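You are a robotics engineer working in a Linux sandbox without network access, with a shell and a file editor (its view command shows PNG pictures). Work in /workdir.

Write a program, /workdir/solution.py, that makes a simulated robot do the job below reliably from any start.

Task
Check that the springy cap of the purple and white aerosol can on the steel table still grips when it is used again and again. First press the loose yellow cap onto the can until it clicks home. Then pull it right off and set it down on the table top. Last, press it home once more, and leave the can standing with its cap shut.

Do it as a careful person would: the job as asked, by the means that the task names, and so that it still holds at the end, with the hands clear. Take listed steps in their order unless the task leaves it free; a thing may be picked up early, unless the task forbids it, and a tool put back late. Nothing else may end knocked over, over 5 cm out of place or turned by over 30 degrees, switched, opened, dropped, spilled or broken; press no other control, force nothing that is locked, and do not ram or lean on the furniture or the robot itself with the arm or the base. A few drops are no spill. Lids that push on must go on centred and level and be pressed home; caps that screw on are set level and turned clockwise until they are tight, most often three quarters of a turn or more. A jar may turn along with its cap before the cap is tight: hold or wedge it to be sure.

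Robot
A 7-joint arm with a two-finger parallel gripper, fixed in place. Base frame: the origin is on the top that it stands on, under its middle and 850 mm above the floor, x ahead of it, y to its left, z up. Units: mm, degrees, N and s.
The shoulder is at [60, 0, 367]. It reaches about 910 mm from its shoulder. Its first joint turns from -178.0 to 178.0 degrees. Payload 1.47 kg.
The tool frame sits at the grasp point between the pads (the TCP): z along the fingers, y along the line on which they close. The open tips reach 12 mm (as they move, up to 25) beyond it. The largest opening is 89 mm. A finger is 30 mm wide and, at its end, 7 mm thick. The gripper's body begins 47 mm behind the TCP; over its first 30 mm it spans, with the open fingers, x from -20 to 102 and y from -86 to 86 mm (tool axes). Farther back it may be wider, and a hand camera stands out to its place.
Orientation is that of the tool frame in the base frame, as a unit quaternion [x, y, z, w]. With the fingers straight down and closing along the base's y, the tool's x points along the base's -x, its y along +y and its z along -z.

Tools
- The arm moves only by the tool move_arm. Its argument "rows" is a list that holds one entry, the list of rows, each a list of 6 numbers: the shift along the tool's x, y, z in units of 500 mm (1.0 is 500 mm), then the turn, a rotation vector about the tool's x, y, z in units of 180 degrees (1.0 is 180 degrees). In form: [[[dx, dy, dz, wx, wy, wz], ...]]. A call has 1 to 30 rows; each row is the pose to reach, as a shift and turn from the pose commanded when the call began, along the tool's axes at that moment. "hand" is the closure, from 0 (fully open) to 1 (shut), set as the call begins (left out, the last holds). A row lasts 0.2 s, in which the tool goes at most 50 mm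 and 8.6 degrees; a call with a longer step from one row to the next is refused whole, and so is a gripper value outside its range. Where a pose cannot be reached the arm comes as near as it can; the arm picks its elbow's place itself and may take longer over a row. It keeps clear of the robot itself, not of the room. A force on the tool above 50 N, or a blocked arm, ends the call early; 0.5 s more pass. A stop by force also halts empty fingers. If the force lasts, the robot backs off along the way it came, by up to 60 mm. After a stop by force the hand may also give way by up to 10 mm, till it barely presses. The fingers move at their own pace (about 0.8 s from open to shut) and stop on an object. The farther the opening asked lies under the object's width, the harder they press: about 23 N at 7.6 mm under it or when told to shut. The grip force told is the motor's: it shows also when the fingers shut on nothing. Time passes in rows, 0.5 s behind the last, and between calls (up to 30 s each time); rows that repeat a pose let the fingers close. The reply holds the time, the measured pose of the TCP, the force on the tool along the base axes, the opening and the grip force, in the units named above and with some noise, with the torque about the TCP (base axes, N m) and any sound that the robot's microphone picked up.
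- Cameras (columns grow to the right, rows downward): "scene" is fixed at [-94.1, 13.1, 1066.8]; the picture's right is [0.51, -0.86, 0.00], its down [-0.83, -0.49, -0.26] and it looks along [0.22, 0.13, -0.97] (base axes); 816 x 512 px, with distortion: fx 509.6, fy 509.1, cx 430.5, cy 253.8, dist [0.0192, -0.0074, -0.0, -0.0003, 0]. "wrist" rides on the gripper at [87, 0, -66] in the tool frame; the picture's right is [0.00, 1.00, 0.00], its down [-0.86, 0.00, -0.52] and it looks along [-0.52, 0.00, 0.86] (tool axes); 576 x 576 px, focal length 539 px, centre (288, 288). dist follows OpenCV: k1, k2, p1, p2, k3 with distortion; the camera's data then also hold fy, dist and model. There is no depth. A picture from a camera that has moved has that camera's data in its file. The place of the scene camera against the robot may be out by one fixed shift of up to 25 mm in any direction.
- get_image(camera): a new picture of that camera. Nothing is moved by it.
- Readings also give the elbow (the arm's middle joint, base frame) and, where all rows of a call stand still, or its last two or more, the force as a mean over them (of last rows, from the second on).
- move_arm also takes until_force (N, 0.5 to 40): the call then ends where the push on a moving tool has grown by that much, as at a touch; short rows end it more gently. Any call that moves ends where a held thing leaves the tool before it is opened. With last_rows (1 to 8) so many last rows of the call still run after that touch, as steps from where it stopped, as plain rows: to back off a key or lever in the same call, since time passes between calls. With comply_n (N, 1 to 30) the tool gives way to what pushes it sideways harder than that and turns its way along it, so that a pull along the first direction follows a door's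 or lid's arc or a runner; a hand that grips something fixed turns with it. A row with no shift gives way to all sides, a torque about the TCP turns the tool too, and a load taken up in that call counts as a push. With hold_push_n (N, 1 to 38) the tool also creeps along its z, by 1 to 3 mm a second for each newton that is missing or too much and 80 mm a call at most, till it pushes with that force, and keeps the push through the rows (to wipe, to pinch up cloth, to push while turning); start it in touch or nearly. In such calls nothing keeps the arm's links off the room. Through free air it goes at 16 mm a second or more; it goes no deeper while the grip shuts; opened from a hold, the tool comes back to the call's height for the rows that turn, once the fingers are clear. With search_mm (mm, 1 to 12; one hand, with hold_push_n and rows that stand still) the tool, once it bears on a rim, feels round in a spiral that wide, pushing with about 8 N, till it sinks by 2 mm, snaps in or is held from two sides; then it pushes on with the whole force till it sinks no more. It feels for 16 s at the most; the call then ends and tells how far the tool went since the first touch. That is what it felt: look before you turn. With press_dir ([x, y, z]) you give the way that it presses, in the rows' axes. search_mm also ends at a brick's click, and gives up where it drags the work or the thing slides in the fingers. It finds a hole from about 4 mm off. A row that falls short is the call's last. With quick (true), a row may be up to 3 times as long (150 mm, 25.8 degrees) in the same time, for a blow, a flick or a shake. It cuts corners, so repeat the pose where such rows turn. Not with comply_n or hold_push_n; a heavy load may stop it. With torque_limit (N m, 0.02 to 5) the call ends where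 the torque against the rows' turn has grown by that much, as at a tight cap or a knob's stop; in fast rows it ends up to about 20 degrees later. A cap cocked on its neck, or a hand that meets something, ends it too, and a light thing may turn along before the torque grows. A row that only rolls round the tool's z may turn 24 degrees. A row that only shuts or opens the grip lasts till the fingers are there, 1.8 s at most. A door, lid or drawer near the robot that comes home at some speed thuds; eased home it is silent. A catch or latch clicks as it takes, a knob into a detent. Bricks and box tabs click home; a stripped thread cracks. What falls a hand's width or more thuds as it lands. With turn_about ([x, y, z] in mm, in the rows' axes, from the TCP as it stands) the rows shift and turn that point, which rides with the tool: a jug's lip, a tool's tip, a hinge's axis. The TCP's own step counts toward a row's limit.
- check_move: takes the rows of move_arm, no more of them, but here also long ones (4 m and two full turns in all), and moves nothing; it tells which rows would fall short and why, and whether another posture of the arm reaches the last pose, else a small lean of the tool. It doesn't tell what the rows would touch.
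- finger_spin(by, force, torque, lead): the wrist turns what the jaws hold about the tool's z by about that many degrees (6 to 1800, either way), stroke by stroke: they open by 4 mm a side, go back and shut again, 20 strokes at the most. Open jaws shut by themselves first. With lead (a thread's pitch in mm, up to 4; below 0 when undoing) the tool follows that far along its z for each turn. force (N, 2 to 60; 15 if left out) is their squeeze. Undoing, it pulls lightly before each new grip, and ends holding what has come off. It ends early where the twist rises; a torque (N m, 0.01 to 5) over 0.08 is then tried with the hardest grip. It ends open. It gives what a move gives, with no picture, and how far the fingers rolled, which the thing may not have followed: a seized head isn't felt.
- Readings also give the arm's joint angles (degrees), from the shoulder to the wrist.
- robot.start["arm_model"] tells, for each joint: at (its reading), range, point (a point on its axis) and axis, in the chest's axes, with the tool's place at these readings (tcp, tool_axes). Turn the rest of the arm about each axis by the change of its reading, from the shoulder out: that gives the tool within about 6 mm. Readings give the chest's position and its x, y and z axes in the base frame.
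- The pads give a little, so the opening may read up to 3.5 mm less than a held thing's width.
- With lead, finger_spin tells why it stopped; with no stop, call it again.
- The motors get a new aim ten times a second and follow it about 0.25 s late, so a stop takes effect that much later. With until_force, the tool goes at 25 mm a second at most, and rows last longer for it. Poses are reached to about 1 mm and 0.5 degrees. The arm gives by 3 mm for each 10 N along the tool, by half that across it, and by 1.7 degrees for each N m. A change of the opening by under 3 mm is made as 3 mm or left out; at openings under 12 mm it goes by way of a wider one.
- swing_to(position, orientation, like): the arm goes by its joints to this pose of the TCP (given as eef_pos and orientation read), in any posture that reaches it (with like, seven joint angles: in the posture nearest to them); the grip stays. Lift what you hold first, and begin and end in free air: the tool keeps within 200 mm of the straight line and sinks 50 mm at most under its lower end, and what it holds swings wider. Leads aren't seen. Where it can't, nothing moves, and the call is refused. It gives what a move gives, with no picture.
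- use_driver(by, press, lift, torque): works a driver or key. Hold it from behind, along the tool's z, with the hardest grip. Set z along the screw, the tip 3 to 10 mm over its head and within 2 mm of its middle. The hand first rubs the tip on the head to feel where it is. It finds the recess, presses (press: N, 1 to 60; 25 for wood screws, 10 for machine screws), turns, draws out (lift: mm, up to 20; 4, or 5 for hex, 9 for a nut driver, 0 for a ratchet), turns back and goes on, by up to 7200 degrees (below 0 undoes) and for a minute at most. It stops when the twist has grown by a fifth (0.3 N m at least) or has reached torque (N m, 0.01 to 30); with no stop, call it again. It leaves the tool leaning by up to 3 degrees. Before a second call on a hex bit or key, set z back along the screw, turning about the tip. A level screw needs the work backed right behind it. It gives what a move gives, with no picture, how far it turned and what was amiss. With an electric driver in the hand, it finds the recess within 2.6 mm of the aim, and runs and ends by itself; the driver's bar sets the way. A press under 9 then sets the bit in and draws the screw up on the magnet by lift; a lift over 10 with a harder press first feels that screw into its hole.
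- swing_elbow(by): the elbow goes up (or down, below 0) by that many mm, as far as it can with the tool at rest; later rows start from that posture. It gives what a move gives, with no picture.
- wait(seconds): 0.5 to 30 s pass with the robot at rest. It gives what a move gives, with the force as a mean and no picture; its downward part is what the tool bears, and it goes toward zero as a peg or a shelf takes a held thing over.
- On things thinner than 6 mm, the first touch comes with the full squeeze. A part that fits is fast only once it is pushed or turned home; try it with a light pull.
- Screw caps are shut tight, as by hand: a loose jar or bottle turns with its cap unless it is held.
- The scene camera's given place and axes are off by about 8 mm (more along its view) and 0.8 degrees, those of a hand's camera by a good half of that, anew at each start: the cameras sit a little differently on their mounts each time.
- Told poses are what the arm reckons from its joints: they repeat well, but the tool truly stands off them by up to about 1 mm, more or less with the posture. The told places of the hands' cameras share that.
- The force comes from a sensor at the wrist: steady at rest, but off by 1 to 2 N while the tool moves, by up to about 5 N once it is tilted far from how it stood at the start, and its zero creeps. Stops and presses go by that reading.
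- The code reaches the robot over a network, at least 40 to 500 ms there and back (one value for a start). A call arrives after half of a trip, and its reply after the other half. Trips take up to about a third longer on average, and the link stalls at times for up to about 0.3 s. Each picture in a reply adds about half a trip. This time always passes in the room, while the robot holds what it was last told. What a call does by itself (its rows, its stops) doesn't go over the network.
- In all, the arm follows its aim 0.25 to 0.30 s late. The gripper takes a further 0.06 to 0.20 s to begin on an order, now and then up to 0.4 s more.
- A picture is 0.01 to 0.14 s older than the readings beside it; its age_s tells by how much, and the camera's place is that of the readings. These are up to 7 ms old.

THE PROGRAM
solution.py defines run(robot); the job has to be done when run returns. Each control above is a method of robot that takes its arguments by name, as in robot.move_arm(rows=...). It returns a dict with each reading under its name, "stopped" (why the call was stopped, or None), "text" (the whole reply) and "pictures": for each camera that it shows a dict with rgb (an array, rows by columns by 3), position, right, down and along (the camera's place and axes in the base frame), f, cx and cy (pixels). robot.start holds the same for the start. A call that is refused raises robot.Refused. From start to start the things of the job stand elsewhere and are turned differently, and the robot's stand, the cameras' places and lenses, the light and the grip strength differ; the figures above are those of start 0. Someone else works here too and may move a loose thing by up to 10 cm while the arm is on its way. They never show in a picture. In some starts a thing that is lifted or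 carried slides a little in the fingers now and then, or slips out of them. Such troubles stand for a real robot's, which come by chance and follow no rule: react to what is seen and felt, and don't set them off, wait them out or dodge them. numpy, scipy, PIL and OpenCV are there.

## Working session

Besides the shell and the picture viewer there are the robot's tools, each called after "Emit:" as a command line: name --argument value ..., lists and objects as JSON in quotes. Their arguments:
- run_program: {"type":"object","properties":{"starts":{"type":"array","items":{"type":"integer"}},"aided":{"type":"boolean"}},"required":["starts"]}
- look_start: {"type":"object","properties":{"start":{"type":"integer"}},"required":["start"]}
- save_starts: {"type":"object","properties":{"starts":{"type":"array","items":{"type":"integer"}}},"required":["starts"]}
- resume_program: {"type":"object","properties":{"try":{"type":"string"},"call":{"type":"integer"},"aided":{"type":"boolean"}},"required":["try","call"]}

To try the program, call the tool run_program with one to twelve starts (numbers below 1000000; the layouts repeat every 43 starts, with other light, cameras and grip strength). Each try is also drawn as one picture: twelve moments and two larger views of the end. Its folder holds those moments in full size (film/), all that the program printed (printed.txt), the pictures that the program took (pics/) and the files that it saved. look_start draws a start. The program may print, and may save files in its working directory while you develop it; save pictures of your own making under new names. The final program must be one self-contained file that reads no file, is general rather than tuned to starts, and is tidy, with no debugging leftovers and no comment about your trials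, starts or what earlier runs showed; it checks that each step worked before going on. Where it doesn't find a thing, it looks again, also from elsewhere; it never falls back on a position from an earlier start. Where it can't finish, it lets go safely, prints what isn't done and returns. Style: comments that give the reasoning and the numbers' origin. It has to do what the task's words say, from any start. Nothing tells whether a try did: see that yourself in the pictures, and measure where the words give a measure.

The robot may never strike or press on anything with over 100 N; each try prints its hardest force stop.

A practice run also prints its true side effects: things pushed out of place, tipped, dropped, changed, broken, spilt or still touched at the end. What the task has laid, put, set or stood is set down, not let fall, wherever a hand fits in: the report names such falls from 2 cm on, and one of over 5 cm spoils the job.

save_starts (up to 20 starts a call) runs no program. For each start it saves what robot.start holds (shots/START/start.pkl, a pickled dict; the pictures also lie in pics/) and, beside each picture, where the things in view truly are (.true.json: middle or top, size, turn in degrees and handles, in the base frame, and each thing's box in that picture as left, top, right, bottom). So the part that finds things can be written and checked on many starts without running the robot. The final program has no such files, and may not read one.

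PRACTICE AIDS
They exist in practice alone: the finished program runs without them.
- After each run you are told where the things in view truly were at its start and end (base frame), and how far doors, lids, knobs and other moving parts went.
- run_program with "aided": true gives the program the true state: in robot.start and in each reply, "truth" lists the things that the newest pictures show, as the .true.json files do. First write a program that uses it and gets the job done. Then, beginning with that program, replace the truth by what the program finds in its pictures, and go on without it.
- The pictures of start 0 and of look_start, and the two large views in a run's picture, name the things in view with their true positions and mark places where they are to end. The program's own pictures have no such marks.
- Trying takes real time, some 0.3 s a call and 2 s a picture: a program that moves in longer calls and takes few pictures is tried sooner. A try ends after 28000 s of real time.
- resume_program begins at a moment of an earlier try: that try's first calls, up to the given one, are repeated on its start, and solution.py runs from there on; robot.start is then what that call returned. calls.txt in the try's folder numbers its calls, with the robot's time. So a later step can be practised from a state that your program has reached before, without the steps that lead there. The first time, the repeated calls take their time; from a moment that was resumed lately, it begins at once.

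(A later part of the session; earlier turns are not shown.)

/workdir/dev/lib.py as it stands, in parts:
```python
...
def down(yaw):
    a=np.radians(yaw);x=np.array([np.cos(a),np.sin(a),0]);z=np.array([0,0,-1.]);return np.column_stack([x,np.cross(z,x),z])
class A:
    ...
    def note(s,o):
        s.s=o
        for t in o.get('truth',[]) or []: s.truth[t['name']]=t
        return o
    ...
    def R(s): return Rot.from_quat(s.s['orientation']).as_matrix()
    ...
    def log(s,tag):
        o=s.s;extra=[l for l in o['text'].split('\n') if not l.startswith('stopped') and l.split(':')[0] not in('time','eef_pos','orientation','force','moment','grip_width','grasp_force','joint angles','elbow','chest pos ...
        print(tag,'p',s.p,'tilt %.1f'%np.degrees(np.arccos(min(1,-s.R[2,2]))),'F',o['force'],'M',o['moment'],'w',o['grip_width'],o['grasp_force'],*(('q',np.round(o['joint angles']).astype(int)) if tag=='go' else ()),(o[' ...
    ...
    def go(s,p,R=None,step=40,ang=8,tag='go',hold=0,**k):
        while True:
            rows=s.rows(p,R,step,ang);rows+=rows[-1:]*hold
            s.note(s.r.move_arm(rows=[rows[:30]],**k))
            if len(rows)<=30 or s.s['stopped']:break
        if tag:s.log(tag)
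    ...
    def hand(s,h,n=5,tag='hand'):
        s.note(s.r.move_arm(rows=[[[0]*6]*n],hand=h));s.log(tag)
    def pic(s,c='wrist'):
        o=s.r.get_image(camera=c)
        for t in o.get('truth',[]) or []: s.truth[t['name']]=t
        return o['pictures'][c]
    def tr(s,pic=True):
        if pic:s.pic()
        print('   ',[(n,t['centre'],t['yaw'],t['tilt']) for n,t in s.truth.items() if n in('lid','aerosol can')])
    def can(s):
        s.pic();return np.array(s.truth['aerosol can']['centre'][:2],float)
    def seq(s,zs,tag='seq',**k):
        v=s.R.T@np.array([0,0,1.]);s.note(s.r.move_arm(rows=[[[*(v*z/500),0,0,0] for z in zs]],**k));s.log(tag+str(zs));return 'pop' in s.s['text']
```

```bash
cd /workdir; cat dev/e1.py; cat runs/005_start28/printed.txt | head -60; cat shots/0/pics/000_scene.true.json | head -80; cat dev/room.py
```

```text
def run(robot):
    a=A(robot);print(robot.start.keys());print([m for m in dir(robot) if m[0]!='_'])
    cap=np.array(a.truth['lid']['centre'][:2]);can=np.array(a.truth['aerosol can']['centre'][:2])
    yaw=180
    a.go([*cap,300],down(yaw));print(a.s.keys(),a.s['pictures'].keys());a.pic()
    a.go([*cap,120],down(yaw));a.pic()
    a.go([*cap,40],down(yaw),step=20,until_force=10);a.pic()
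    for h in(.2,.25,.3,.35,.4,1): a.hand(h)
    a.pic()
    a.go([*cap,330],down(yaw));a.pic()
    a.go([*can,330],down(yaw));a.pic();a.pic('scene')
    a.go([*can,270],down(yaw));a.pic()
    a.go([*can,200],down(yaw),step=5,until_force=3);a.pic()
    for i in range(14):
        a.rel([0,0,-1.5],hold=2,tag='press')
        if a.s['force'][2]>35:break
    a.pic();print(a.truth)
    for i in range(24):
        a.rel([0,0,1.5],hold=2,tag='pull')
    a.pic();a.pic('scene');print(a.truth)
dict_keys(['stopped', 'text', 'time', 'eef_pos', 'orientation', 'force', 'moment', 'grip_width', 'grasp_force', 'joint angles', 'elbow', 'chest position', 'chest axes', 'truth', 'pictures', 'arm_model'])
['Refused', 'start']
go t 1.6 p [ 91.8 303.9 299.7] F [-0.1, 0.2, 0.4] M [-0.04, -0.01, 0.01] w 88.8 0.1 q [  72  -32   11  150    6   61 -102] | None ["joints allow a turn about the tool's z of: [200.0, -130.0]"]
dict_keys(['stopped', 'text', 'time', 'eef_pos', 'orientation', 'force', 'moment', 'grip_width', 'grasp_force', 'joint angles', 'elbow', "joints allow a turn about the tool's z of", 'chest position', 'chest axes', 'truth', 'pictures']) dict_keys([])
go t 3.4 p [ 92.9 304.3 120.5] F [-0.1, 0.0, -0.1] M [0.01, -0.02, 0.0] w 88.8 0.0 q [ 69  -3  15 162   2  20 -98] | None ["joints allow a turn about the tool's z of: [270.0, -80.0]"]
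go t 7.4 p [ 91.4 304.9  39.8] F [-0.1, -0.1, 0.2] M [0.02, -0.01, 0.0] w 88.8 0.0 q [ 78  19   2 159 -18   2 -83] | None ["joints allow a turn about the tool's z of: [230.0, -130.0]"]
hand t 9.6 p [ 91.9 304.9  39.8] F [-0.2, -0.1, 0.0] M [0.01, -0.03, 0.01] w 70.8 0.0 q [ 79  19   1 159 -18   1 -82] | None ['mean force: [-0.06, -0.04, 0.08]', "joints allow a turn about the tool's z of: [230.0, -130.0]"]
hand t 11.2 p [ 91.9 304.9  39.8] F [0.0, -0.1, 0.0] M [0.02, 0.0, 0.01] w 66.8 0.2 q [ 79  19   1 159 -18   1 -82] | None ['mean force: [-0.08, -0.06, 0.08]', "joints allow a turn about the tool's z of: [230.0, -130.0]"]
hand t 13.1 p [ 91.9 304.9  40. ] F [0.0, -0.2, 0.9] M [0.01, 0.0, 0.01] w 63.2 2.7 q [ 79  19   1 159 -18   1 -82] | None ['mean force: [-0.09, -0.15, 0.69]', "joints allow a turn about the tool's z of: [230.0, -130.0]"]
hand t 14.9 p [ 92.2 305.   40.6] F [0.0, -0.7, 3.4] M [0.0, -0.02, 0.04] w 60.0 8.6 q [ 79  19   1 159 -18   1 -82] | None ['mean force: [-0.1, -0.43, 2.17]', "joints allow a turn about the tool's z of: [230.0, -130.0]"]
hand t 16.7 p [ 92.  305.   40.9] F [0.9, 0.3, 3.1] M [-0.03, 0.0, 0.02] w 57.6 16.3 q [ 79  19   1 160 -18   1 -82] | None ['mean force: [0.5, -0.15, 3.39]', "joints allow a turn about the tool's z of: [230.0, -130.0]"]
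hand t 18.3 p [ 91.9 305.2  41.1] F [-0.1, -0.6, 5.0] M [-0.02, 0.04, 0.03] w 56.4 23.4 q [ 79  19   1 160 -18   1 -82] | None ['mean force: [0.13, -0.53, 4.02]', "joints allow a turn about the tool's z of: [230.0, -130.0]"]
go t 20.8 p [ 92.9 303.1 328.5] F [-0.1, -0.2, -0.1] M [0.02, 0.01, 0.0] w 56.4 23.5 q [  68  -34   13  146    8   67 -104] | None ["joints allow a turn about the tool's z of: [180.0, -130.0]"]
go t 22.8 p [286.4 161.2 330.7] F [-0.3, -0.3, 0.2] M [0.04, -0.03, 0.0] w 56.4 23.2 q [  53  -41  -15  150  -10   70 -135] | None ["joints allow a turn about the tool's z of: [260.0, -110.0]"]
go t 24.7 p [285.4 162.6 269.6] F [0.2, -0.1, -0.1] M [0.03, 0.03, 0.01] w 65.2 27.9 q [  53  -37  -17  158  -11   59 -134] | None ["joints allow a turn about the tool's z of: [310.0, -90.0]"]
go t 27.1 p [286.1 162.7 240.1] F [0.5, -0.8, 1.1] M [0.05, 0.03, 0.0] w 65.6 27.9 q [  52  -34  -17  161  -12   52 -134] | stopped in row 8: the force on the tool changed by as much as was asked; the commanded pose now lies on the row's line, as far along as the tool got ["joints allow a turn about the tool's z of: [340.0, -80.0]", "stopped in row 8: the force on the tool changed by as much as was asked; the commanded pose now lies on the row's line, as far along as the tool got"]
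press t 28.4 p [286.3 162.7 240. ] F [0.2, -0.8, 2.6] M [0.05, 0.04, 0.01] w 65.6 28.0 q [  52  -34  -18  161  -12   52 -134] | None ['mean force: [-0.05, -0.94, 2.6]', "joints allow a turn about the tool's z of: [350.0, -80.0]"]
press t 29.7 p [286.3 162.9 239.9] F [-0.1, -1.7, 6.4] M [0.03, 0.05, 0.01] w 65.6 27.9 q [  52  -34  -17  161  -12   52 -134] | None ['mean force: [-0.44, -1.6, 6.38]', "joints allow a turn about the tool's z of: [350.0, -80.0]"]
press t 30.9 p [286.8 163.4 240.2] F [-1.5, -1.7, 9.1] M [-0.02, 0.12, 0.01] w 65.6 27.9 q [  53  -34  -18  161  -12   52 -134] | None ['mean force: [-1.49, -1.66, 9.11]', "joints allow a turn about the tool's z of: [350.0, -80.0]"]
press t 32.1 p [287.  163.3 239.2] F [-1.8, -2.2, 11.2] M [-0.1, 0.14, 0.02] w 65.6 27.7 q [  53  -33  -18  161  -12   51 -134] | None ['mean force: [-1.5, -2.42, 11.24]', "joints allow a turn about the tool's z of: [350.0, -80.0]", 'heard: snap']
press t 33.3 p [287.  163.8 239.2] F [-1.7, -2.7, 13.1] M [-0.16, 0.15, 0.01] w 65.6 28.4 q [  53  -33  -17  161  -12   51 -134] | None ['mean force: [-1.68, -2.81, 13.09]', "joints allow a turn about the tool's z of: [350.0, -80.0]"]
press t 34.6 p [287.2 163.8 239.2] F [-2.0, -3.1, 16.7] M [-0.2, 0.17, 0.0] w 65.6 27.6 q [  53  -33  -17  161  -12   51 -134] | None ['mean force: [-1.97, -3.2, 16.84]', "joints allow a turn about the tool's z of: [350.0, -80.0]"]
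press t 35.8 p [287.7 164.  239. ] F [-2.0, -3.5, 19.0] M [-0.19, 0.21, 0.02] w 65.6 27.7 q [  53  -33  -17  161  -12   51 -134] | None ['mean force: [-2.13, -3.39, 18.83]', "joints allow a turn about the tool's z of: [350.0, -80.0]"]
press t 37.0 p [288.4 164.8 238.4] F [-2.2, -3.4, 21.2] M [-0.22, 0.09, 0.02] w 65.6 28.2 q [  53  -33  -17  161  -12   51 -134] | None ['mean force: [-2.21, -3.45, 21.15]', "joints allow a turn about the tool's z of: [350.0, -80.0]"]
press t 38.2 p [289.  164.7 236.5] F [-2.4, -2.8, 21.1] M [-0.11, 0.02, 0.07] w 65.2 28.0 q [  53  -33  -18  161  -12   50 -134] | None ['mean force: [-2.28, -3.14, 21.39]', "joints allow a turn about the tool's z of: [350.0, -80.0]"]
press t 39.5 p [288.8 164.2 235.6] F [-2.6, -2.5, 20.7] M [-0.06, 0.03, 0.08] w 65.2 28.0 q [  53  -33  -18  162  -12   50 -134] | None ['mean force: [-2.63, -2.64, 21.2]', "joints allow a turn about the tool's z of: [350.0, -80.0]"]
press t 40.7 p [289.2 164.7 233.9] F [-2.6, -2.6, 21.1] M [-0.03, 0.06, 0.1] w 65.2 27.7 q [  53  -32  -18  162  -12   50 -134] | None ['mean force: [-2.69, -2.67, 21.83]', "joints allow a turn about the tool's z of: [350.0, -80.0]"]
press t 41.9 p [288.9 164.3 232.7] F [-2.7, -2.1, 20.5] M [0.02, 0.06, 0.09] w 64.8 27.5 q [  53  -32  -18  162  -12   49 -135] | None ['mean force: [-2.67, -2.29, 20.8]', "joints allow a turn about the tool's z of: [350.0, -80.0]"]
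press t 43.1 p [288.8 165.  230.9] F [-2.9, -1.9, 20.5] M [-0.01, 0.06, 0.11] w 64.8 28.2 q [  53  -32  -18  162  -12   49 -135] | None ['mean force: [-2.9, -2.21, 21.1]', "joints allow a turn about the tool's z of: [350.0, -80.0]"]
press t 44.4 p [288.8 165.1 230.7] F [-3.7, -2.3, 24.3] M [-0.14, 0.11, 0.04] w 64.8 27.6 q [  53  -32  -18  162  -12   49 -134] | None ['mean force: [-3.54, -2.52, 23.94]', "joints allow a turn about the tool's z of: [350.0, -80.0]"]
{'aerosol can': {'name': 'aerosol can', 'centre': [287.0, 165.0, 115.0], 'size': [66.0, 66.0, 230.0], 'yaw': -109.0, 'tilt': 0, 'foot_top_z': [0.0, 231.0]}, 'white hand towel': {'name': 'white hand towel', 'centre': [205.0, 428.0, 272.0], 'corners': [[144.0, 501.0, 157.0], [137.0, 494.0, 260.0], [271.0, 363.0, 144.0], [281.0, 366.0, 107.0]], 'top_z': 453.0, 'own_corners': [[140.0, 492.0, 73.0], [277.0, 367.0, 75.0], [281.0, 366.0, 107.0], [147.0, 499.0, 107.0]], 'lies_open': 0.05}, 'lid': {'name': 'lid', 'centre': [287.0, 165.0, 230.0], 'size': [66.0, 66.0, 60.0], 'yaw': -50.0, 'tilt': 0, 'foot_top_z': [200.0, 261.0]}, 'nail brush': {'name': 'nail brush', 'centre': [212.0, 354.0, 15.0], 'size': [90.0, 32.0, 30.0], 'yaw': -45.0, 'tilt': 0, 'foot_top_z': [0.0, 30.0]}, 'lever of the door to the golf den': {'name': 'lever of the door to the golf den', 'centre': [496.0, -7.0, 92.0], 'handles': [[573.0, 14.0, 95.0], [463.0, -80.0, 95.0]], 'moves': 'turns', 'axis': [0.76, 0.65, 0.0], 'pivot': [479.0, 13.0, 91.0], 'now': -0.0, 'shut_open': [0.0, 40.0]}}
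pull t 45.7 p [288.4 164.9 230.7] F [-2.7, -1.6, 19.7] M [-0.05, 0.02, 0.01] w 64.8 27.9 q [  53  -32  -18  162  -13   49 -134] | None ['mean force: [-2.76, -1.85, 20.08]', "joints allow a turn about the tool's z of: [350.0, -80.0]"]
pull t 47.0 p [287.7 164.5 230.7] F [-2.3, -1.4, 17.9] M [-0.01, -0.01, -0.01] w 64.8 27.5 q [  53  -32  -18  162  -13   49 -134] | None ['mean force: [-2.33, -1.34, 17.69]', "joints allow a turn about the tool's z of: [350.0, -80.0]"]
pull t 48.2 p [287.6 164.4 230.7] F [-1.5, -0.8, 13.6] M [0.07, -0.08, 0.01] w 64.8 27.6 q [  53  -32  -18  162  -13   49 -134] | None ['mean force: [-1.68, -0.47, 13.72]', "joints allow a turn about the tool's z of: [350.0, -80.0]"]
pull t 49.4 p [287.7 164.1 230.7] F [-1.2, 0.7, 11.6] M [0.12, -0.07, 0.0] w 64.8 28.0 q [  52  -32  -18  162  -13   49 -134] | None ['mean force: [-1.4, 0.54, 11.49]', "joints allow a turn about the tool's z of: [350.0, -80.0]"]
pull t 50.6 p [287.4 164.2 230.7] F [-0.8, 0.4, 7.9] M [0.19, -0.13, -0.02] w 64.8 27.9 q [  52  -32  -18  162  -13   49 -134] | None ['mean force: [-0.51, 0.56, 7.64]', "joints allow a turn about the tool's z of: [350.0, -80.0]"]
pull t 51.8 p [287.2 164.1 230.4] F [0.8, 1.8, 3.2] M [0.27, -0.19, 0.02] w 64.8 27.9 q [  52  -33  -18  162  -13   49 -134] | None ['mean force: [1.01, 1.79, 3.25]', "joints allow a turn about the tool's z of: [350.0, -80.0]"]
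pull t 53.1 p [286.7 163.2 230.6] F [1.1, 2.1, 2.2] M [0.31, -0.29, 0.05] w 64.8 28.4 q [  52  -33  -18  163  -13   49 -134] | None ['mean force: [1.11, 1.86, 1.83]', "joints allow a turn about the tool's z of: [350.0, -80.0]"]
pull t 54.3 p [286.2 162.7 230.6] F [0.8, 0.6, 0.5] M [0.36, -0.23, 0.01] w 64.8 27.3 q [  52  -33  -18  163  -13   49 -134] | None ['mean force: [0.89, 0.86, 0.69]', "joints allow a turn about the tool's z of: [350.0, -80.0]"]
pull t 55.5 p [285.7 162.4 231. ] F [0.2, 0.0, -4.4] M [0.07, -0.05, 0.0] w 64.8 28.0 q [  52  -32  -18  162  -12   50 -134] | None ['mean force: [0.3, 0.05, -3.64]', "joints allow a turn about the tool's z of: [350.0, -80.0]"]
pull t 56.8 p [285.6 162.4 232.3] F [0.0, -0.3, -4.9] M [0.05, -0.02, 0.0] w 64.8 28.0 q [  53  -33  -18  162  -12   50 -134] | None ['mean force: [0.01, -0.3, -4.82]', "joints allow a turn about the tool's z of: [350.0, -80.0]"]
pull t 58.0 p [285.6 162.3 233.6] F [0.1, -0.4, -5.0] M [0.06, -0.01, 0.0] w 64.8 28.2 q [  52  -33  -18  162  -12   50 -134] | None ['mean force: [-0.08, -0.28, -4.9]', "joints allow a turn about the tool's z of: [350.0, -80.0]"]
pull t 59.2 p [285.4 162.2 235.3] F [0.1, -0.2, -5.0] M [0.05, -0.01, 0.0] w 64.8 27.5 q [  52  -33  -18  162  -12   51 -134] | None ['mean force: [0.11, -0.18, -4.86]', "joints allow a turn about the tool's z of: [350.0, -80.0]"]
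pull t 60.5 p [285.6 162.7 237.2] F [0.2, -0.2, -4.8] M [0.05, 0.03, 0.0] w 64.8 27.6 q [  53  -33  -18  161  -12   51 -134] | None ['mean force: [0.14, -0.22, -4.87]', "joints allow a turn about the tool's z of: [350.0, -80.0]"]
pull t 61.7 p [285.7 162.5 238.7] F [0.1, -0.3, -5.1] M [0.06, 0.01, 0.0] w 64.8 27.2 q [  53  -34  -18  161  -12   52 -134] | None ['mean force: [0.18, -0.35, -5.01]', "joints allow a turn about the tool's z of: [340.0, -80.0]"]
pull t 62.9 p [285.5 162.5 239.8] F [0.2, -0.3, -5.1] M [0.06, 0.02, 0.0] w 64.8 27.6 q [  53  -34  -18  161  -12   52 -134] | None ['mean force: [0.1, -0.32, -5.04]', "joints allow a turn about the tool's z of: [340.0, -80.0]"]
pull t 64.1 p [285.3 162.3 241.5] F [0.1, -0.4, -5.0] M [0.07, 0.02, -0.01] w 64.8 27.8 q [  53  -34  -17  161  -12   52 -134] | None ['mean force: [-0.03, -0.32, -4.98]', "joints allow a turn about the tool's z of: [340.0, -80.0]"]
pull t 65.4 p [285.3 162.6 242.9] F [0.0, -0.4, -5.0] M [0.07, 0.0, 0.0] w 64.8 28.2 q [  53  -34  -17  161  -12   53 -134] | None ['mean force: [0.04, -0.33, -4.94]', "joints allow a turn about the tool's z of: [340.0, -80.0]"]
pull t 66.6 p [285.6 162.9 244.8] F [0.0, -0.2, -5.0] M [0.05, 0.01, 0.01] w 64.8 27.9 q [  53  -34  -17  161  -12   53 -134] | None ['mean force: [0.07, -0.23, -4.94]', "joints allow a turn about the tool's z of: [330.0, -80.0]"]
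pull t 67.8 p [285.5 162.8 246.3] F [-0.2, -0.4, -5.0] M [0.07, -0.02, 0.0] w 64.8 27.8 q [  53  -34  -17  161  -12   53 -134] | None ['mean force: [-0.06, -0.41, -4.89]', "joints allow a turn about the tool's z of: [330.0, -80.0]"]
pull t 69.0 p [285.4 162.7 247.6] F [0.0, -0.4, -5.3] M [0.06, 0.01, 0.01] w 64.8 28.3 q [  53  -35  -17  160  -12   54 -134] | None ['mean force: [-0.12, -0.37, -5.12]', "joints allow a turn about the tool's z of: [330.0, -80.0]"]
pull t 70.3 p [285.3 162.7 249.1] F [0.0, -0.4, -5.3] M [0.07, 0.0, 0.0] w 64.8 27.5 q [  53  -35  -17  160  -12   54 -134] | None ['mean force: [-0.06, -0.32, -5.16]', "joints allow a turn about the tool's z of: [330.0, -80.0]"]
pull t 71.5 p [285.  162.4 250.3] F [-0.1, -0.2, -5.1] M [0.05, -0.01, 0.01] w 64.8 28.1 q [  53  -35  -17  160  -12   54 -134] | None ['mean force: [-0.09, -0.22, -4.96]', "joints allow a turn about the tool's z of: [330.0, -90.0]"]
pull t 72.7 p [285.4 162.9 252. ] F [-0.2, -0.4, -4.8] M [0.08, -0.02, 0.0] w 64.8 27.7 q [  53  -35  -17  160  -12   55 -134] | None ['mean force: [-0.2, -0.33, -4.9]', "joints allow a turn about the tool's z of: [320.0, -90.0]"]
pull t 73.9 p [285.2 163.  253.3] F [0.0, -0.4, -4.9] M [0.08, 0.0, 0.0] w 64.8 27.8 q [  53  -35  -17  160  -12   55 -134] | None ['mean force: [-0.08, -0.35, -4.88]', "joints allow a turn about the tool's z of: [320.0, -90.0]"]
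{'aerosol can': {'name': 'aerosol can', 'centre': [284.0, 162.0, 138.0], 'size': [66.0, 66.0, 230.0], 'yaw': -110.0, 'tilt': 0, 'foot_top_z': [22.0, 253.0]}, 'white hand towel': {'name': 'white hand towel', 'centre': [205.0, 428.0, 272.0], 'corners': [[144.0, 501.0, 157.0], [137.0, 494.0, 260.0], [271.0, 363.0, 144.0], [281.0, 366.0, 107.0]], 'top_z': 453.0, 'own_corners': [[140.0, 492.0, 73.0], [277.0, 367.0, 75.0], [281.0, 366.0, 107.0], [147.0, 499.0, 107.0]], 'lies_open': 0.05}, 'lid': {'name': 'lid', 'centre': [284.0, 163.0, 253.0], 'size': [66.0, 66.0, 60.0], 'yaw': -50.0, 'tilt': 0, 'foot_top_z': [222.0, 283.0]}, 'nail brush': {'name': 'nail brush', 'centre': [212.0, 354.0, 15.0], 'size': [90.0, 32.0, 30.0], 'yaw': -45.0, 'tilt': 0, 'foot_top_z': [0.0, 30.0]}, 'lever of the door to the golf den': {'name': 'lever of the door to the golf den', 'centre': [496.0, -7.0, 92.0], 'handles': [[573.0, 14.0, 95.0], [463.0, -80.0, 95.0]], 'moves': 'turns', 'axis': [0.76, 0.65, 0.0], 'pivot': [479.0, 13.0, 91.0], 'now': -0.0, 'shut_open': [0.0, 40.0]}}
{"time_s": 0.0, "things": [{"name": "aerosol can", "centre": [201.0, 187.0, 115.0], "size": [66.0, 66.0, 230.0], "yaw": -8.0, "tilt": 0, "foot_top_z": [0.0, 230.0], "box": [406, 181, 442, 244]}, {"name": "white hand towel", "centre": [170.0, 393.0, 272.0], "corners": [[109.0, 466.0, 157.0], [102.0, 459.0, 260.0], [236.0, 327.0, 144.0], [246.0, 331.0, 107.0]], "top_z": 453.0, "own_corners": [[105.0, 456.0, 73.0], [242.0, 331.0, 75.0], [246.0, 331.0, 107.0], [112.0, 464.0, 107.0]], "lies_open": 0.05, "box": [232, 58, 377, 196]}, {"name": "lever of the door to the golf den", "centre": [460.0, -42.0, 92.0], "handles": [[537.0, -21.0, 95.0], [428.0, -115.0, 95.0]], "moves": "turns", "axis": [0.76, 0.65, 0.0], "pivot": [444.0, -23.0,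 91.0], "now": -0.0, "shut_open": [0.0, 40.0], "box": [570, 182, 595, 208]}]}import pickle,json,glob,os,numpy as np,cv2
def load(i):
    d=pickle.load(open(f'/workdir/shots/{i}/start.pkl','rb'))
    T={}
    for c in ('scene','wrist'):
        for x in json.load(open(f'/workdir/shots/{i}/pics/000_{c}.true.json'))['things']:T.setdefault(x['name'],x)
    return d,T
def frame(T):
    # room frame: origin cap, y toward wall
    if 'lid' in T:
        a=np.radians(T['lid']['yaw']);o=np.array(T['lid']['centre'][:2])
    elif 'steel side table' in T:
        t=T['steel side table'];a=np.radians(t['yaw']);R=np.array([[np.cos(a),-np.sin(a)],[np.sin(a),np.cos(a)]]);o=np.array(t['top'][:2])+R@[-53,110]
    else:
        t=T['white hand towel'];c=np.array(t['own_corners']);v=c[1,:2]-c[0,:2];a=np.radians(round(np.degrees(np.arctan2(v[1],v[0]))/45)*45)
        R=np.array([[np.cos(a),-np.sin(a)],[np.sin(a),np.cos(a)]]);o=np.array(t['centre'][:2])-R@[-7.5,168]
    R=np.array([[np.cos(a),-np.sin(a)],[np.sin(a),np.cos(a)]])
    return o,R,np.degrees(a)
def proj(p,P):
    q=np.asarray(P,float)-p['position'];x=q@p['right'];y=q@p['down'];z=q@p['along'];x=x/z;y=y/z
    if 'dist' in p:
        k1,k2,p1,p2,k3=p['dist'];r=x*x+y*y;s=1+k1*r+k2*r*r+k3*r**3
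        x,y=x*s+2*p1*x*y+p2*(r+2*x*x),y*s+p1*(r+2*y*y)+2*p2*x*y
    return np.stack([p['f']*x+p['cx'],p.get('fy',p['f'])*y+p['cy']],-1)
ids=sorted(int(os.path.basename(p)) for p in glob.glob('/workdir/shots/*') if os.path.exists(p+'/start.pkl'))
if __name__=='__main__':
    for i in ids:
        d,T=load(i);o,R,a=frame(T);f=lambda p:np.round(R.T@(np.array(p[:2])-o)).astype(int)
        can=np.array(T['aerosol can']['centre'][:2])
        lv=T.get('lever of the door to the golf den')
        print(i,'yaw',a,'cap',np.round(o),'r %.0f'%np.hypot(*(o-[60,0])),'can',can,'r %.0f'%np.hypot(*(can-[60,0])),'| room: can',f(can),'d %.0f'%np.hypot(*f(can)),'J1',f([60,0]),'eef',f(d['eef_pos']),d['eef_pos'][2],'lev',lv and f(lv['pivot']),'q',np.round(d['joint angles']).astype(int))
```

```bash
cd /workdir; for r in 017 018 019 020 021; do echo == $r; cut -c1-220 runs/${r}_start28/printed.txt | head -45; done
```

```text
== 017
hand p [286.2 162.1 239. ] tilt 0.4 F [0.1, -0.1, 0.2] M [0.02, 0.02, 0.01] w 88.4 0.0  
hand p [286.5 162.3 227.9] tilt 0.4 F [0.0, -0.5, 0.3] M [0.06, 0.01, 0.0] w 65.2 27.8  
rockx [(4.8, -4.9), (4.8, -5.0), (4.8, -4.8)]
rocky [(4.9, -5.1), (4.8, -5.2), (4.8, -5.1)]
twist [(4.9, -5.1), (4.9, -5.2), (4.8, -4.8)]
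laty [(4.8, -5.0), (4.9, -5.1), (4.8, -5.2)]
latx [(4.8, -5.1), (4.8, -5.1), (4.8, -5.1)]
tap [(4.8, -4.9), (4.9, -4.6), (4.8, -5.0)]
dragx [(4.8, -4.9), (4.9, -5.2), (4.9, -5.1)]
comx [(4.8, -5.2), (4.9, -4.9), (5.0, -5.1)]
== 018
s p [276.   49.5  56. ] tilt 4.0 F [0.6, -1.2, -4.4] M [0.04, 0.02, 0.02] w 65.2 27.9 stopped in row 12: the force on the tool chan 
push p [276.2  50.   55. ] tilt 4.3 F [1.7, -2.3, -3.8] M [-0.03, -0.06, 0.02] w 65.2 27.6  
pull p [276.3  50.2  55.8] tilt 4.3 F [2.3, -2.9, -4.9] M [-0.07, -0.05, 0.02] w 65.2 27.5  
pull p [276.3  50.2  55.9] tilt 4.3 F [2.4, -2.8, -5.4] M [-0.05, -0.09, 0.01] w 65.2 27.3  
pull p [276.1  50.   57. ] tilt 4.3 F [2.5, -1.8, -5.4] M [-0.05, -0.11, 0.0] w 65.2 27.3  
push p [276.1  50.   57. ] tilt 4.3 F [2.7, -2.1, -5.4] M [-0.04, -0.05, 0.0] w 65.2 27.4  
push p [276.   50.2  57.1] tilt 4.4 F [3.2, -4.5, -2.9] M [-0.12, -0.09, 0.04] w 65.2 27.6  
pull p [276.   50.2  57. ] tilt 4.4 F [3.5, -4.4, -3.7] M [-0.12, -0.11, 0.03] w 65.2 27.8  
pull p [274.5  51.6  59.1] tilt 4.0 F [0.0, -0.3, -0.2] M [0.04, 0.0, 0.0] w 65.2 28.0  ['heard: pop, thud']
== 019
hand p [286.2 162.1 239. ] tilt 0.4 F [0.1, -0.1, 0.2] M [0.02, 0.02, 0.01] w 88.4 0.0  
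hand p [286.5 162.3 227.9] tilt 0.4 F [0.0, -0.5, 0.3] M [0.06, 0.01, 0.0] w 65.2 27.8  
rub7,7,10 p [ 95.2 241.5 239.4] tilt 0.3 F [0.0, -0.3, 0.2] M [0.05, -0.01, 0.0] w 65.2 27.8  ['heard: pop']
rub7,7,10 p [ 94.5 242.9 237.7] tilt 1.1 F [0.6, 3.4, -6.7] M [0.54, -0.02, 0.03] w 65.2 27.6  
rub7,7,10 p [ 95.7 242.5 238.7] tilt 0.9 F [0.1, 3.6, -6.5] M [0.6, -0.05, 0.01] w 65.2 27.6  
rub7,7,10 p [ 95.1 242.9 238.3] tilt 0.9 F [0.6, 3.3, -6.6] M [0.57, -0.06, 0.02] w 65.2 27.6  
rub10,7,10 p [ 95.  240.6 238.4] tilt 1.6 F [0.5, 5.0, -7.6] M [0.82, -0.11, 0.01] w 65.2 27.6  
rub10,7,10 p [ 94.9 240.3 237.1] tilt 1.5 F [0.7, 5.3, -8.0] M [0.92, -0.04, 0.01] w 65.2 27.2  
rub10,7,10 p [ 94.9 239.6 237.9] tilt 1.6 F [0.2, 5.0, -7.7] M [0.91, -0.01, 0.0] w 65.2 26.9  
rub10,7,10 p [ 95.  240.3 237.6] tilt 1.5 F [0.2, 4.5, -7.5] M [0.85, -0.05, 0.0] w 65.2 27.4  
rub7,7,4 p [ 94.4 242.4 240. ] tilt 0.8 F [0.2, 2.7, -5.6] M [0.48, -0.02, 0.0] w 65.2 27.4  
rub7,7,4 p [ 95.3 242.7 238.9] tilt 0.9 F [-0.5, 2.0, -4.4] M [0.42, 0.03, -0.01] w 65.2 27.2  
rub7,7,4 p [ 94.9 241.2 239.3] tilt 0.3 F [0.0, -0.5, 0.1] M [0.09, 0.0, 0.0] w 65.2 26.6  ['heard: pop']
rub7,7,4 p [ 95.7 242.6 237.8] tilt 1.0 F [0.6, 2.8, -6.9] M [0.6, -0.05, 0.02] w 65.2 27.0  
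rub10,10,25 p [ 95.1 240.1 241.1] tilt 1.6 F [0.8, 5.1, -8.1] M [0.91, -0.13, 0.02] w 64.8 26.4  
rub10,10,25 p [ 95.2 241.  241.5] tilt 1.0 F [0.5, 4.5, -7.9] M [0.91, -0.06, 0.0] w 64.8 26.5  
rub10,10,25 p [ 95.  240.1 241.3] tilt 1.2 F [0.2, 3.4, -7.2] M [0.69, -0.07, 0.0] w 64.8 26.2  
rub10,10,25 p [ 94.4 239.6 242.3] tilt 1.4 F [0.2, 3.1, -6.4] M [0.69, -0.04, 0.01] w 64.8 26.1  
rub13,8,10 p [ 94.8 238.5 239. ] tilt 1.8 F [0.3, 5.7, -7.6] M [0.9, -0.07, 0.0] w 64.8 25.8  
rub13,8,10 p [ 95.2 237.7 239. ] tilt 2.1 F [0.2, 5.9, -8.2] M [1.03, -0.02, -0.01] w 64.8 25.5  
rub13,8,10 p [ 94.2 235.2 239.9] tilt 0.4 F [0.1, 0.3, 0.7] M [0.13, 0.02, -0.01] w 64.8 25.9  ['heard: pop']
rub13,8,10 p [ 95.3 237.8 239.9] tilt 2.0 F [0.3, 6.2, -7.7] M [1.09, -0.08, -0.01] w 64.4 26.3  
== 020
grip 235 0.255 p [285.7 161.6 234.8] tilt 0.4 F [0.3, 0.3, -0.2] M [0.03, 0.04, 0.01] w 66.4 0.3  
   lift p [286.1 162.  242.8] tilt 0.4 F [-0.2, -0.1, 0.1] M [0.03, -0.03, 0.0] w 66.4 0.0  
grip 235 0.265 p [286.4 161.9 235.6] tilt 0.1 F [0.1, 0.8, 0.1] M [0.0, 0.0, 0.0] w 65.6 0.1  
   lift p [286.2 161.9 243.2] tilt 0.1 F [-0.3, 0.2, 0.1] M [0.08, -0.03, 0.0] w 65.6 0.6  
grip 235 0.275 p [286.1 162.1 235.7] tilt 0.5 F [0.0, -0.3, 0.2] M [0.04, 0.0, 0.0] w 65.6 2.4  
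   lift p [285.8 162.1 242.9] tilt 0.5 F [0.6, -0.1, -2.3] M [0.02, 0.03, 0.01] w 65.2 1.8  
grip 235 0.29 p [288.7 162.6 234.9] tilt 0.1 F [0.3, -0.3, -0.1] M [0.06, 0.02, 0.03] w 65.2 5.5  
   lift p [288.2 162.7 242.9] tilt 0.1 F [0.2, -0.5, -5.1] M [0.08, 0.04, 0.0] w 65.2 5.0  
grip 235 0.31 p [287.5 163.2 234.5] tilt 0.3 F [-0.1, -0.9, 0.3] M [0.06, -0.01, 0.01] w 64.8 13.7  
   lift p [287.7 162.9 242.9] tilt 0.3 F [0.0, -0.4, -5.0] M [0.07, 0.0, 0.01] w 64.8 13.7  
grip 255 0.275 p [289.7 162.6 254.8] tilt 0.2 F [-0.1, -0.9, 0.1] M [0.05, -0.02, 0.0] w 65.2 0.9  
   lift p [289.4 162.6 263. ] tilt 0.1 F [-0.2, 0.1, -0.8] M [0.07, 0.01, 0.0] w 65.2 0.5  
grip 255 1 p [289.4 162.8 255.8] tilt 0.2 F [0.0, -0.2, 0.2] M [0.03, 0.0, 0.01] w 65.2 26.8  
   lift p [288.9 162.9 263.4] tilt 0.1 F [0.0, -0.4, -4.8] M [0.07, 0.0, 0.0] w 65.2 27.8  
grip 268 1 p [288.7 164.1 268.5] tilt 0.3 F [-0.3, -1.0, 0.2] M [0.08, -0.04, 0.02] w 65.2 27.5  
   lift p [288.6 164.2 276.2] tilt 0.3 F [0.1, -0.5, -5.1] M [0.09, 0.02, 0.0] w 65.2 27.5  
spin6 p [289.3 164.  237. ] tilt 0.1 F [-0.1, -0.3, 0.0] M [0.06, -0.01, 0.0] w 80.0 0.1  ['fingers rolled: -60.0', 'strokes: 1']
    [('aerosol can', [289.0, 163.0, 115.0], -48.0, 0), ('lid', [289.0, 163.0, 230.0], 12.0, 0)]
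spin12 p [289.6 162.1 235.7] tilt 0.0 F [-0.1, -0.7, -0.2] M [0.11, 0.0, 0.0] w 80.8 0.1  ['fingers rolled: -60.0', 'strokes: 1']
    [('aerosol can', [289.0, 162.0, 115.0], 12.0, 0), ('lid', [289.0, 162.0, 230.0], 72.0, 0)]
spin60 p [288.1 162.2 236.6] tilt 0.2 F [0.0, -0.5, 0.0] M [0.07, 0.0, 0.01] w 80.4 0.0  ['fingers rolled: -60.0', 'strokes: 1']
    [('aerosol can', [289.0, 162.0, 115.0], 73.0, 0), ('lid', [289.0, 162.0, 230.0], 132.0, 0)]
== 021
s p [276.   49.5  56. ] tilt 4.0 F [0.6, -1.2, -4.4] M [0.04, 0.02, 0.02] w 65.2 27.9 stopped in row 12: the force on the tool chan 
push p [276.2  50.   55. ] tilt 4.3 F [1.8, -2.2, -3.9] M [-0.05, -0.04, 0.02] w 65.2 27.6  
push p [276.4  50.5  53.8] tilt 4.6 F [4.3, -5.7, -2.5] M [-0.18, -0.13, 0.04] w 65.2 27.0  
push p [276.4  50.7  53.3] tilt 4.8 F [6.1, -6.8, -3.2] M [-0.22, -0.23, 0.02] w 65.2 27.4  
push p [276.3  50.8  52.9] tilt 5.0 F [7.6, -9.5, -0.2] M [-0.31, -0.26, 0.05] w 65.2 28.1  
push p [276.4  51.2  51.9] tilt 5.4 F [10.5, -12.5, -1.0] M [-0.46, -0.35, 0.06] w 65.2 27.7  
push p [276.3  51.2  51.8] tilt 5.5 F [11.6, -14.6, 0.9] M [-0.54, -0.4, 0.08] w 65.2 27.7  
push p [276.   51.8  50.5] tilt 5.8 F [13.9, -16.6, 0.2] M [-0.61, -0.51, 0.07] w 65.2 27.4  
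push p [275.9  51.9  50.4] tilt 6.0 F [14.2, -18.1, 1.9] M [-0.69, -0.5, 0.09] w 65.2 26.9  
pull p [275.9  52.   50.3] tilt 6.0 F [14.3, -17.9, 1.4] M [-0.7, -0.51, 0.08] w 65.2 27.9  
pull p [275.8  52.1  50.4] tilt 6.3 F [14.8, -17.6, -1.5] M [-0.73, -0.6, 0.06] w 65.2 28.1  
pull p [275.8  52.1  50.4] tilt 6.3 F [14.6, -17.5, -1.6] M [-0.71, -0.58, 0.06] w 65.2 27.3  
pull p [268.1  57.6  52.5] tilt 4.0 F [0.2, -0.2, -0.2] M [0.04, 0.02, 0.01] w 65.2 27.6  ['heard: pop, thud, thud']
```

```bash
cd /workdir/dev; python room.py | cut -c1-200
```

```text
0 yaw -45.0 cap [ 57. 269.] r 269 can [201. 187.] r 234 | room: can [160  44] d 166 J1 [ 193 -188] eef [334 140] 451.8 lev [480  68] q [  61  -28  -30  119  -14   86 -145]
1 yaw -135.0 cap [ 269. -127.] r 245 can [  36. -226.] r 227 | room: can [235 -95] d 253 J1 [  58 -238] eef [ -6 104] 467.5 lev None q [-42 -25   6 118   2  87 143]
2 yaw -45.0 cap [ 92. 304.] r 306 can [169. 177.] r 208 | room: can [144 -35] d 148 J1 [ 192 -238] eef [ 239 -157] 188.3 lev [479  68] q [  9 -58   6 181   5  78  -9]
3 yaw -45.0 cap [127. 269.] r 277 can [402. 220.] r 407 | room: can [229 160] d 279 J1 [ 143 -238] eef [118  40] 370.1 lev None q [  41  -40    7  144    5   76 -135]
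4 yaw -135.0 cap [ 269. -127.] r 245 can [ 105. -238.] r 242 | room: can [194 -37] d 197 J1 [  58 -238] eef [-58  78] 381.2 lev None q [-32 -28   6 134   3  74 152]
5 yaw -90.0 cap [280. 100.] r 242 can [ 225. -128.] r 209 | room: can [228 -55] d 235 J1 [ 100 -220] eef [-94  60] 425.4 lev None q [  54  -28  -15  126   -7   81 -138]
6 yaw -45.0 cap [ 56. 269.] r 269 can [263. 233.] r 309 | room: can [172 121] d 210 J1 [ 193 -187] eef [53 75] 462.0 lev None q [  64  -35    6  126    3   89 -111]
7 yaw -45.0 cap [ 92. 304.] r 306 can [205. 142.] r 203 | room: can [194 -35] d 197 J1 [ 192 -238] eef [ 97 108] 435.3 lev None q [  52  -24    6  122    2   81 -122]
8 yaw -180.0 cap [ 100. -280.] r 283 can [  42. -170.] r 171 | room: can [  58 -110] d 124 J1 [  40 -280] eef [ 0 64] 427.1 lev None q [-90 -26   6 125   2  80  94]
9 yaw -45.0 cap [127. 269.] r 277 can [355. 144.] r 328 | room: can [250  73] d 260 J1 [ 143 -238] eef [-101   65] 470.9 lev None q [ 77 -17   6 110   2  86 -98]
10 yaw -180.0 cap [ 100. -280.] r 283 can [  94. -189.] r 192 | room: can [  6 -91] d 91 J1 [  40 -280] eef [-176   13] 416.3 lev None q [-59 -22   4 124   2  78 125]
11 yaw -45.0 cap [127. 269.] r 277 can [197. 220.] r 259 | room: can [84 15] d 85 J1 [ 143 -237] eef [304  68] 372.1 lev [480  68] q [  85  -47  -50  132  -34   84 -130]
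12 yaw -90.0 cap [230. 100.] r 197 can [366. -81.] r 317 | room: can [182 136] d 227 J1 [ 100 -170] eef [274 141] 383.1 lev [480  68] q [-40 -24   9 131   4  73 147]
13 yaw -90.0 cap [280.   0.] r 220 can [ 108. -194.] r 200 | room: can [ 194 -172] d 259 J1 [   0 -220] eef [306 114] 440.3 lev [480  67] q [-29  -5 -13 104  -1  81 138]
14 yaw -90.0 cap [280.   0.] r 220 can [ 171. -175.] r 207 | room: can [ 175 -109] d 206 J1 [   0 -220] eef [ 88 102] 402.6 lev None q [-33 -30  14 131   7  78 158]
15 yaw 180.0 cap [ 150. -230.] r 247 can [  29. -193.] r 195 | room: can [121 -37] d 127 J1 [  90 -230] eef [89 85] 341.1 lev None q [-96 -32   5 143   3  68  88]
16 yaw -90.0 cap [280.  50.] r 226 can [ 200. -152.] r 207 | room: can [202 -80] d 217 J1 [  50 -220] eef [243 140] 387.1 lev [480  67] q [-49 -14  19 121   5  73 148]
17 yaw -45.0 cap [127. 269.] r 277 can [331. 202.] r 338 | room: can [192  97] d 215 J1 [ 143 -237] eef [308  54] 378.2 lev [480  68] q [  76  -44  -45  133  -30   83 -135]
18 yaw -90.0 cap [280.   0.] r 220 can [ 107. -221.] r 226 | room: can [ 221 -173] d 281 J1 [   0 -220] eef [ 431 -153] 443.6 lev [480  67] q [-83  -8   2 107   0  82  99]
19 yaw -45.0 cap [127. 269.] r 277 can [230. 190.] r 255 | room: can [129  17] d 130 J1 [ 143 -237] eef [159 108] 461.1 lev None q [  44  -25   -2  119   -1   86 -137]
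20 yaw -45.0 cap [128. 269.] r 277 can [419. 216.] r 419 | room: can [244 169] d 297 J1 [ 142 -238] eef [380  -5] 395.8 lev [480  67] q [  81  -62  -50  128  -43   99 -136]
21 yaw -135.0 cap [ 198. -198.] r 242 can [  66. -222.] r 222 | room: can [110 -77] d 134 J1 [ -42 -238] eef [389 -29] 408.5 lev [480  67] q [-109    0    0  104    0   76   71]
22 yaw -90.0 cap [230. 100.] r 197 can [ 277. -102.] r 240 | room: can [202  47] d 207 J1 [ 100 -170] eef [89 90] 465.2 lev None q [  57  -53  -30  128  -24  100 -146]
23 yaw -135.0 cap [ 198. -198.] r 241 can [  28. -225.] r 227 | room: can [ 139 -101] d 172 J1 [ -42 -238] eef [ 1 40] 437.8 lev None q [-62 -39   6 132   4  86 122]
24 yaw -135.0 cap [ 198. -198.] r 241 can [  52. -185.] r 185 | room: can [  94 -112] d 146 J1 [ -42 -238] eef [-47 109] 462.8 lev None q [-34 -25  -8 119  -4  86 139]
25 yaw -90.0 cap [280. 100.] r 242 can [254. -84.] r 211 | room: can [184 -26] d 186 J1 [ 100 -220] eef [-176   77] 420.5 lev None q [  37  -14    5  116    1   78 -138]
26 yaw -45.0 cap [163. 233.] r 255 can [348. 204.] r 353 | room: can [151 110] d 187 J1 [  92 -238] eef [-17  33] 390.1 lev None q [  59  -37    6  139    4   78 -117]
27 yaw -45.0 cap [163. 233.] r 255 can [393. 232.] r 406 | room: can [163 162] d 230 J1 [  92 -238] eef [-64  95] 430.1 lev None q [  63  -22    6  122    2   80 -112]
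28 yaw -45.0 cap [ 92. 304.] r 306 can [286. 162.] r 278 | room: can [238  37] d 241 J1 [ 192 -238] eef [-5 50] 469.3 lev None q [  70  -25    7  117    3   87 -104]
29 yaw -90.0 cap [280.   0.] r 220 can [ 155. -191.] r 213 | room: can [ 191 -125] d 228 J1 [   0 -220] eef [242 135] 382.0 lev [480  67] q [-46  -9  10 118   2  71 144]
30 yaw -90.0 cap [230. 100.] r 197 can [ 338. -132.] r 308 | room: can [232 108] d 256 J1 [ 100 -170] eef [89 90] 463.7 lev None q [  57  -53  -30  128  -24  100 -146]
31 yaw -45.0 cap [ 92. 304.] r 306 can [266. 249.] r 323 | room: can [162  84] d 182 J1 [ 192 -238] eef [245 100] 380.5 lev [479  68] q [  52  -28  -13  134   -6   74 -138]
32 yaw -135.0 cap [ 268. -127.] r 244 can [  97. -186.] r 190 | room: can [163 -80] d 182 J1 [  57 -237] eef [312 -40] 428.4 lev [479  67] q [-104  -31    5  128    3   82   80]
33 yaw -45.0 cap [127. 269.] r 277 can [341. 194.] r 341 | room: can [205  99] d 228 J1 [ 143 -237] eef [362  80] 400.7 lev [480  68] q [  86  -41  -56  121  -33   86 -140]
34 yaw -135.0 cap [ 269. -127.] r 245 can [ 128. -172.] r 185 | room: can [132 -68] d 148 J1 [  58 -238] eef [-153   24] 415.0 lev None q [  70  -54  -48  126  -37   96 -148]
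35 yaw -135.0 cap [304. -92.] r 261 can [  78. -189.] r 190 | room: can [228 -91] d 245 J1 [ 107 -238] eef [107 109] 367.3 lev None q [-51 -26   5 135   2  71 133]
36 yaw -90.0 cap [280.   0.] r 220 can [ 158. -218.] r 239 | room: can [ 218 -122] d 250 J1 [   0 -220] eef [-46 109] 440.3 lev None q [  77  -48  -44  123  -31   95 -139]
37 yaw -90.0 cap [280.  50.] r 226 can [234. -48.] r 180 | room: can [ 98 -46] d 108 J1 [  50 -220] eef [202 157] 361.4 lev [480  67] q [-46 -14  21 125   6  68 153]
38 yaw -135.0 cap [ 198. -198.] r 242 can [  22. -213.] r 216 | room: can [ 135 -114] d 177 J1 [ -42 -238] eef [168 114] 455.6 lev None q [-80 -13   4 110   1  84 103]
40 yaw -90.0 cap [230. 100.] r 197 can [344. -89.] r 298 | room: can [189 114] d 221 J1 [ 100 -170] eef [30 83] 465.0 lev None q [  66  -50  -28  128  -21   99 -136]
41 yaw -180.0 cap [ 150. -280.] r 294 can [  11. -189.] r 195 | room: can [139 -91] d 166 J1 [  90 -280] eef [350 109] 418.9 lev [480  68] q [-126   -2    2  104    0   78   56]
42 yaw -135.0 cap [234. -91.] r 196 can [ 143. -194.] r 211 | room: can [137   9] d 137 J1 [  59 -187] eef [342  80] 391.4 lev [481  68] q [-96 -17   4 124   1  73  87]
43 yaw -45.0 cap [ 56. 269.] r 269 can [201. 187.] r 234 | room: can [161  45] d 167 J1 [ 193 -187] eef [-173   -1] 410.3 lev None q [100 -13   7 117   2  76 -73]
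44 yaw -135.0 cap [ 269. -127.] r 245 can [  36. -226.] r 227 | room: can [235 -95] d 253 J1 [  58 -238] eef [198  99] 400.2 lev [480  67] q [-74 -22   6 127   2  75 110]
45 yaw -45.0 cap [ 92. 304.] r 306 can [169. 177.] r 208 | room: can [144 -35] d 148 J1 [ 192 -238] eef [ 239 -156] 188.4 lev None q [  9 -58   6 181   5  78  -9]
```

```bash
cd /workdir; cat > dev/pre.py <<'EOF'
def azim(p): return np.degrees(np.arctan2(p[1],p[0]-60))
def wrap(a): return (a+180)%360-180
def pickyaw(a,p,obst,ref):
    # yaw relative to azimuth within +-160, prefer inward
    best=None
    for rel in range(-160,161,5):
        y=azim(p)+rel;R=down(y)
        pts=np.array([[x,yy,0] for x in np.linspace(-20,105,8) for yy in(-45,0,45)]+[[x,yy,0] for x in(-20,20) for yy in(-86,86)])@R.T+[*p[:2],0]
        c=30
        for o in obst:
            if o=='plate':
                d=np.hypot(np.maximum(0,np.maximum(pts[:,0]-130,-150-pts[:,0])),np.maximum(0,np.maximum(pts[:,1]-212,-130-pts[:,1])));c=min(c,d.min())
            else:c=min(c,np.hypot(*(pts[:,:2]-o).T).min()-33)
        sc=c*5-abs(rel-ref)*.3
        if best is None or sc>best[0]:best=(sc,rel,c)
    return best[1]
def travel(a,p,rel):
    # polar path
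    p0=a.p;a0=azim(p0);a1=a0+wrap(azim(p)-a0);r0=np.hypot(p0[0]-60,p0[1]);r1=np.hypot(p[0]-60,p[1])
    rel0=wrap(a.yaw-a0);q7=a.s['joint angles'][6]
    if abs(rel0)>120 and np.sign(rel0)==np.sign(q7):rel0-=360*np.sign(rel0)
    n=int(max(abs(a1-a0)/30,abs(rel-rel0+a1-a0)/60))+1
    for k in range(1,n+1):
        t=k/n;az=a0+(a1-a0)*t;r=r0+(r1-r0)*t
        a.go([60+r*np.cos(np.radians(az)),r*np.sin(np.radians(az)),p0[2]+(p[2]-p0[2])*t],down(az+rel0+(rel-rel0)*t),tag=None)
    a.go(p,down(azim(p)+rel),hold=1)
def first_press(a):
    a.pic('scene');a.pic()
    side=-np.sign(a.s['joint angles'][6])
    if 'lid' not in a.truth or 'aerosol can' not in a.truth:
        p=a.p;travel(a,[60+200*np.cos(np.radians(azim(p)+60*side*-1)),200*np.sin(np.radians(azim(p)-60*side)),400],side*150);a.pic('scene');a.pic()
    cap=np.array(a.truth['lid']['centre'][:2]);can=np.array(a.truth['aerosol can']['centre'][:2])
    rel=pickyaw(a,cap,['plate',tuple(can)],side*150);travel(a,[*cap,330],rel);R=a.R;R=down(azim(cap)+rel)
    a.pic();cap=np.array(a.truth['lid']['centre'][:2])
    a.go([*cap,100],R,tag=None);a.go([*cap,42],R,step=20,until_force=10);a.hand(1)
    a.go([*cap,330],R,tag=None);rel=np.sign(rel)*150;travel(a,[*can,330],rel);R=down(azim(can)+rel);a.pic();can=np.array(a.truth['aerosol can']['centre'][:2]);a.tr(False)
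    a.go([*can,262],R,hold=1,tag=None);a.go([*can,228],R,step=2,until_force=17,tag='press');a.tr()
    a.hand(0);can=a.can();a.go([*can,232],R,hold=2,tag=None);a.go([*can,232],R,hold=2,tag=None);a.hand(1)
    return cap,can,R
EOF
cat > dev/e3.py <<'EOF'
def run(robot):
    a=A(robot);cap,can,R=first_press(a)
    a.rel([0,0,8],n=4,hold=3,tag='lift');print(a.s.get('mean force'))
    if 'pop' in a.s['text']:return
    a.note(robot.wait(seconds=20));a.log('wait')
    if 'pop' in a.s['text']:return
    a.rel([0,0,-8],n=4,hold=2,tag='down')
    a.rel([0,0,50],n=1,hold=2,tag='fast');
    if 'pop' in a.s['text']:a.tr();return
    a.rel([0,0,-50],n=4,hold=2,tag='down')
    if a.seq([100,100]):a.tr();return
    a.rel([0,0,-100],n=4,hold=2,tag='down');a.tr()
EOF
cat dev/lib.py dev/pre.py dev/e3.py > solution.py
```

```text
(no output)
```

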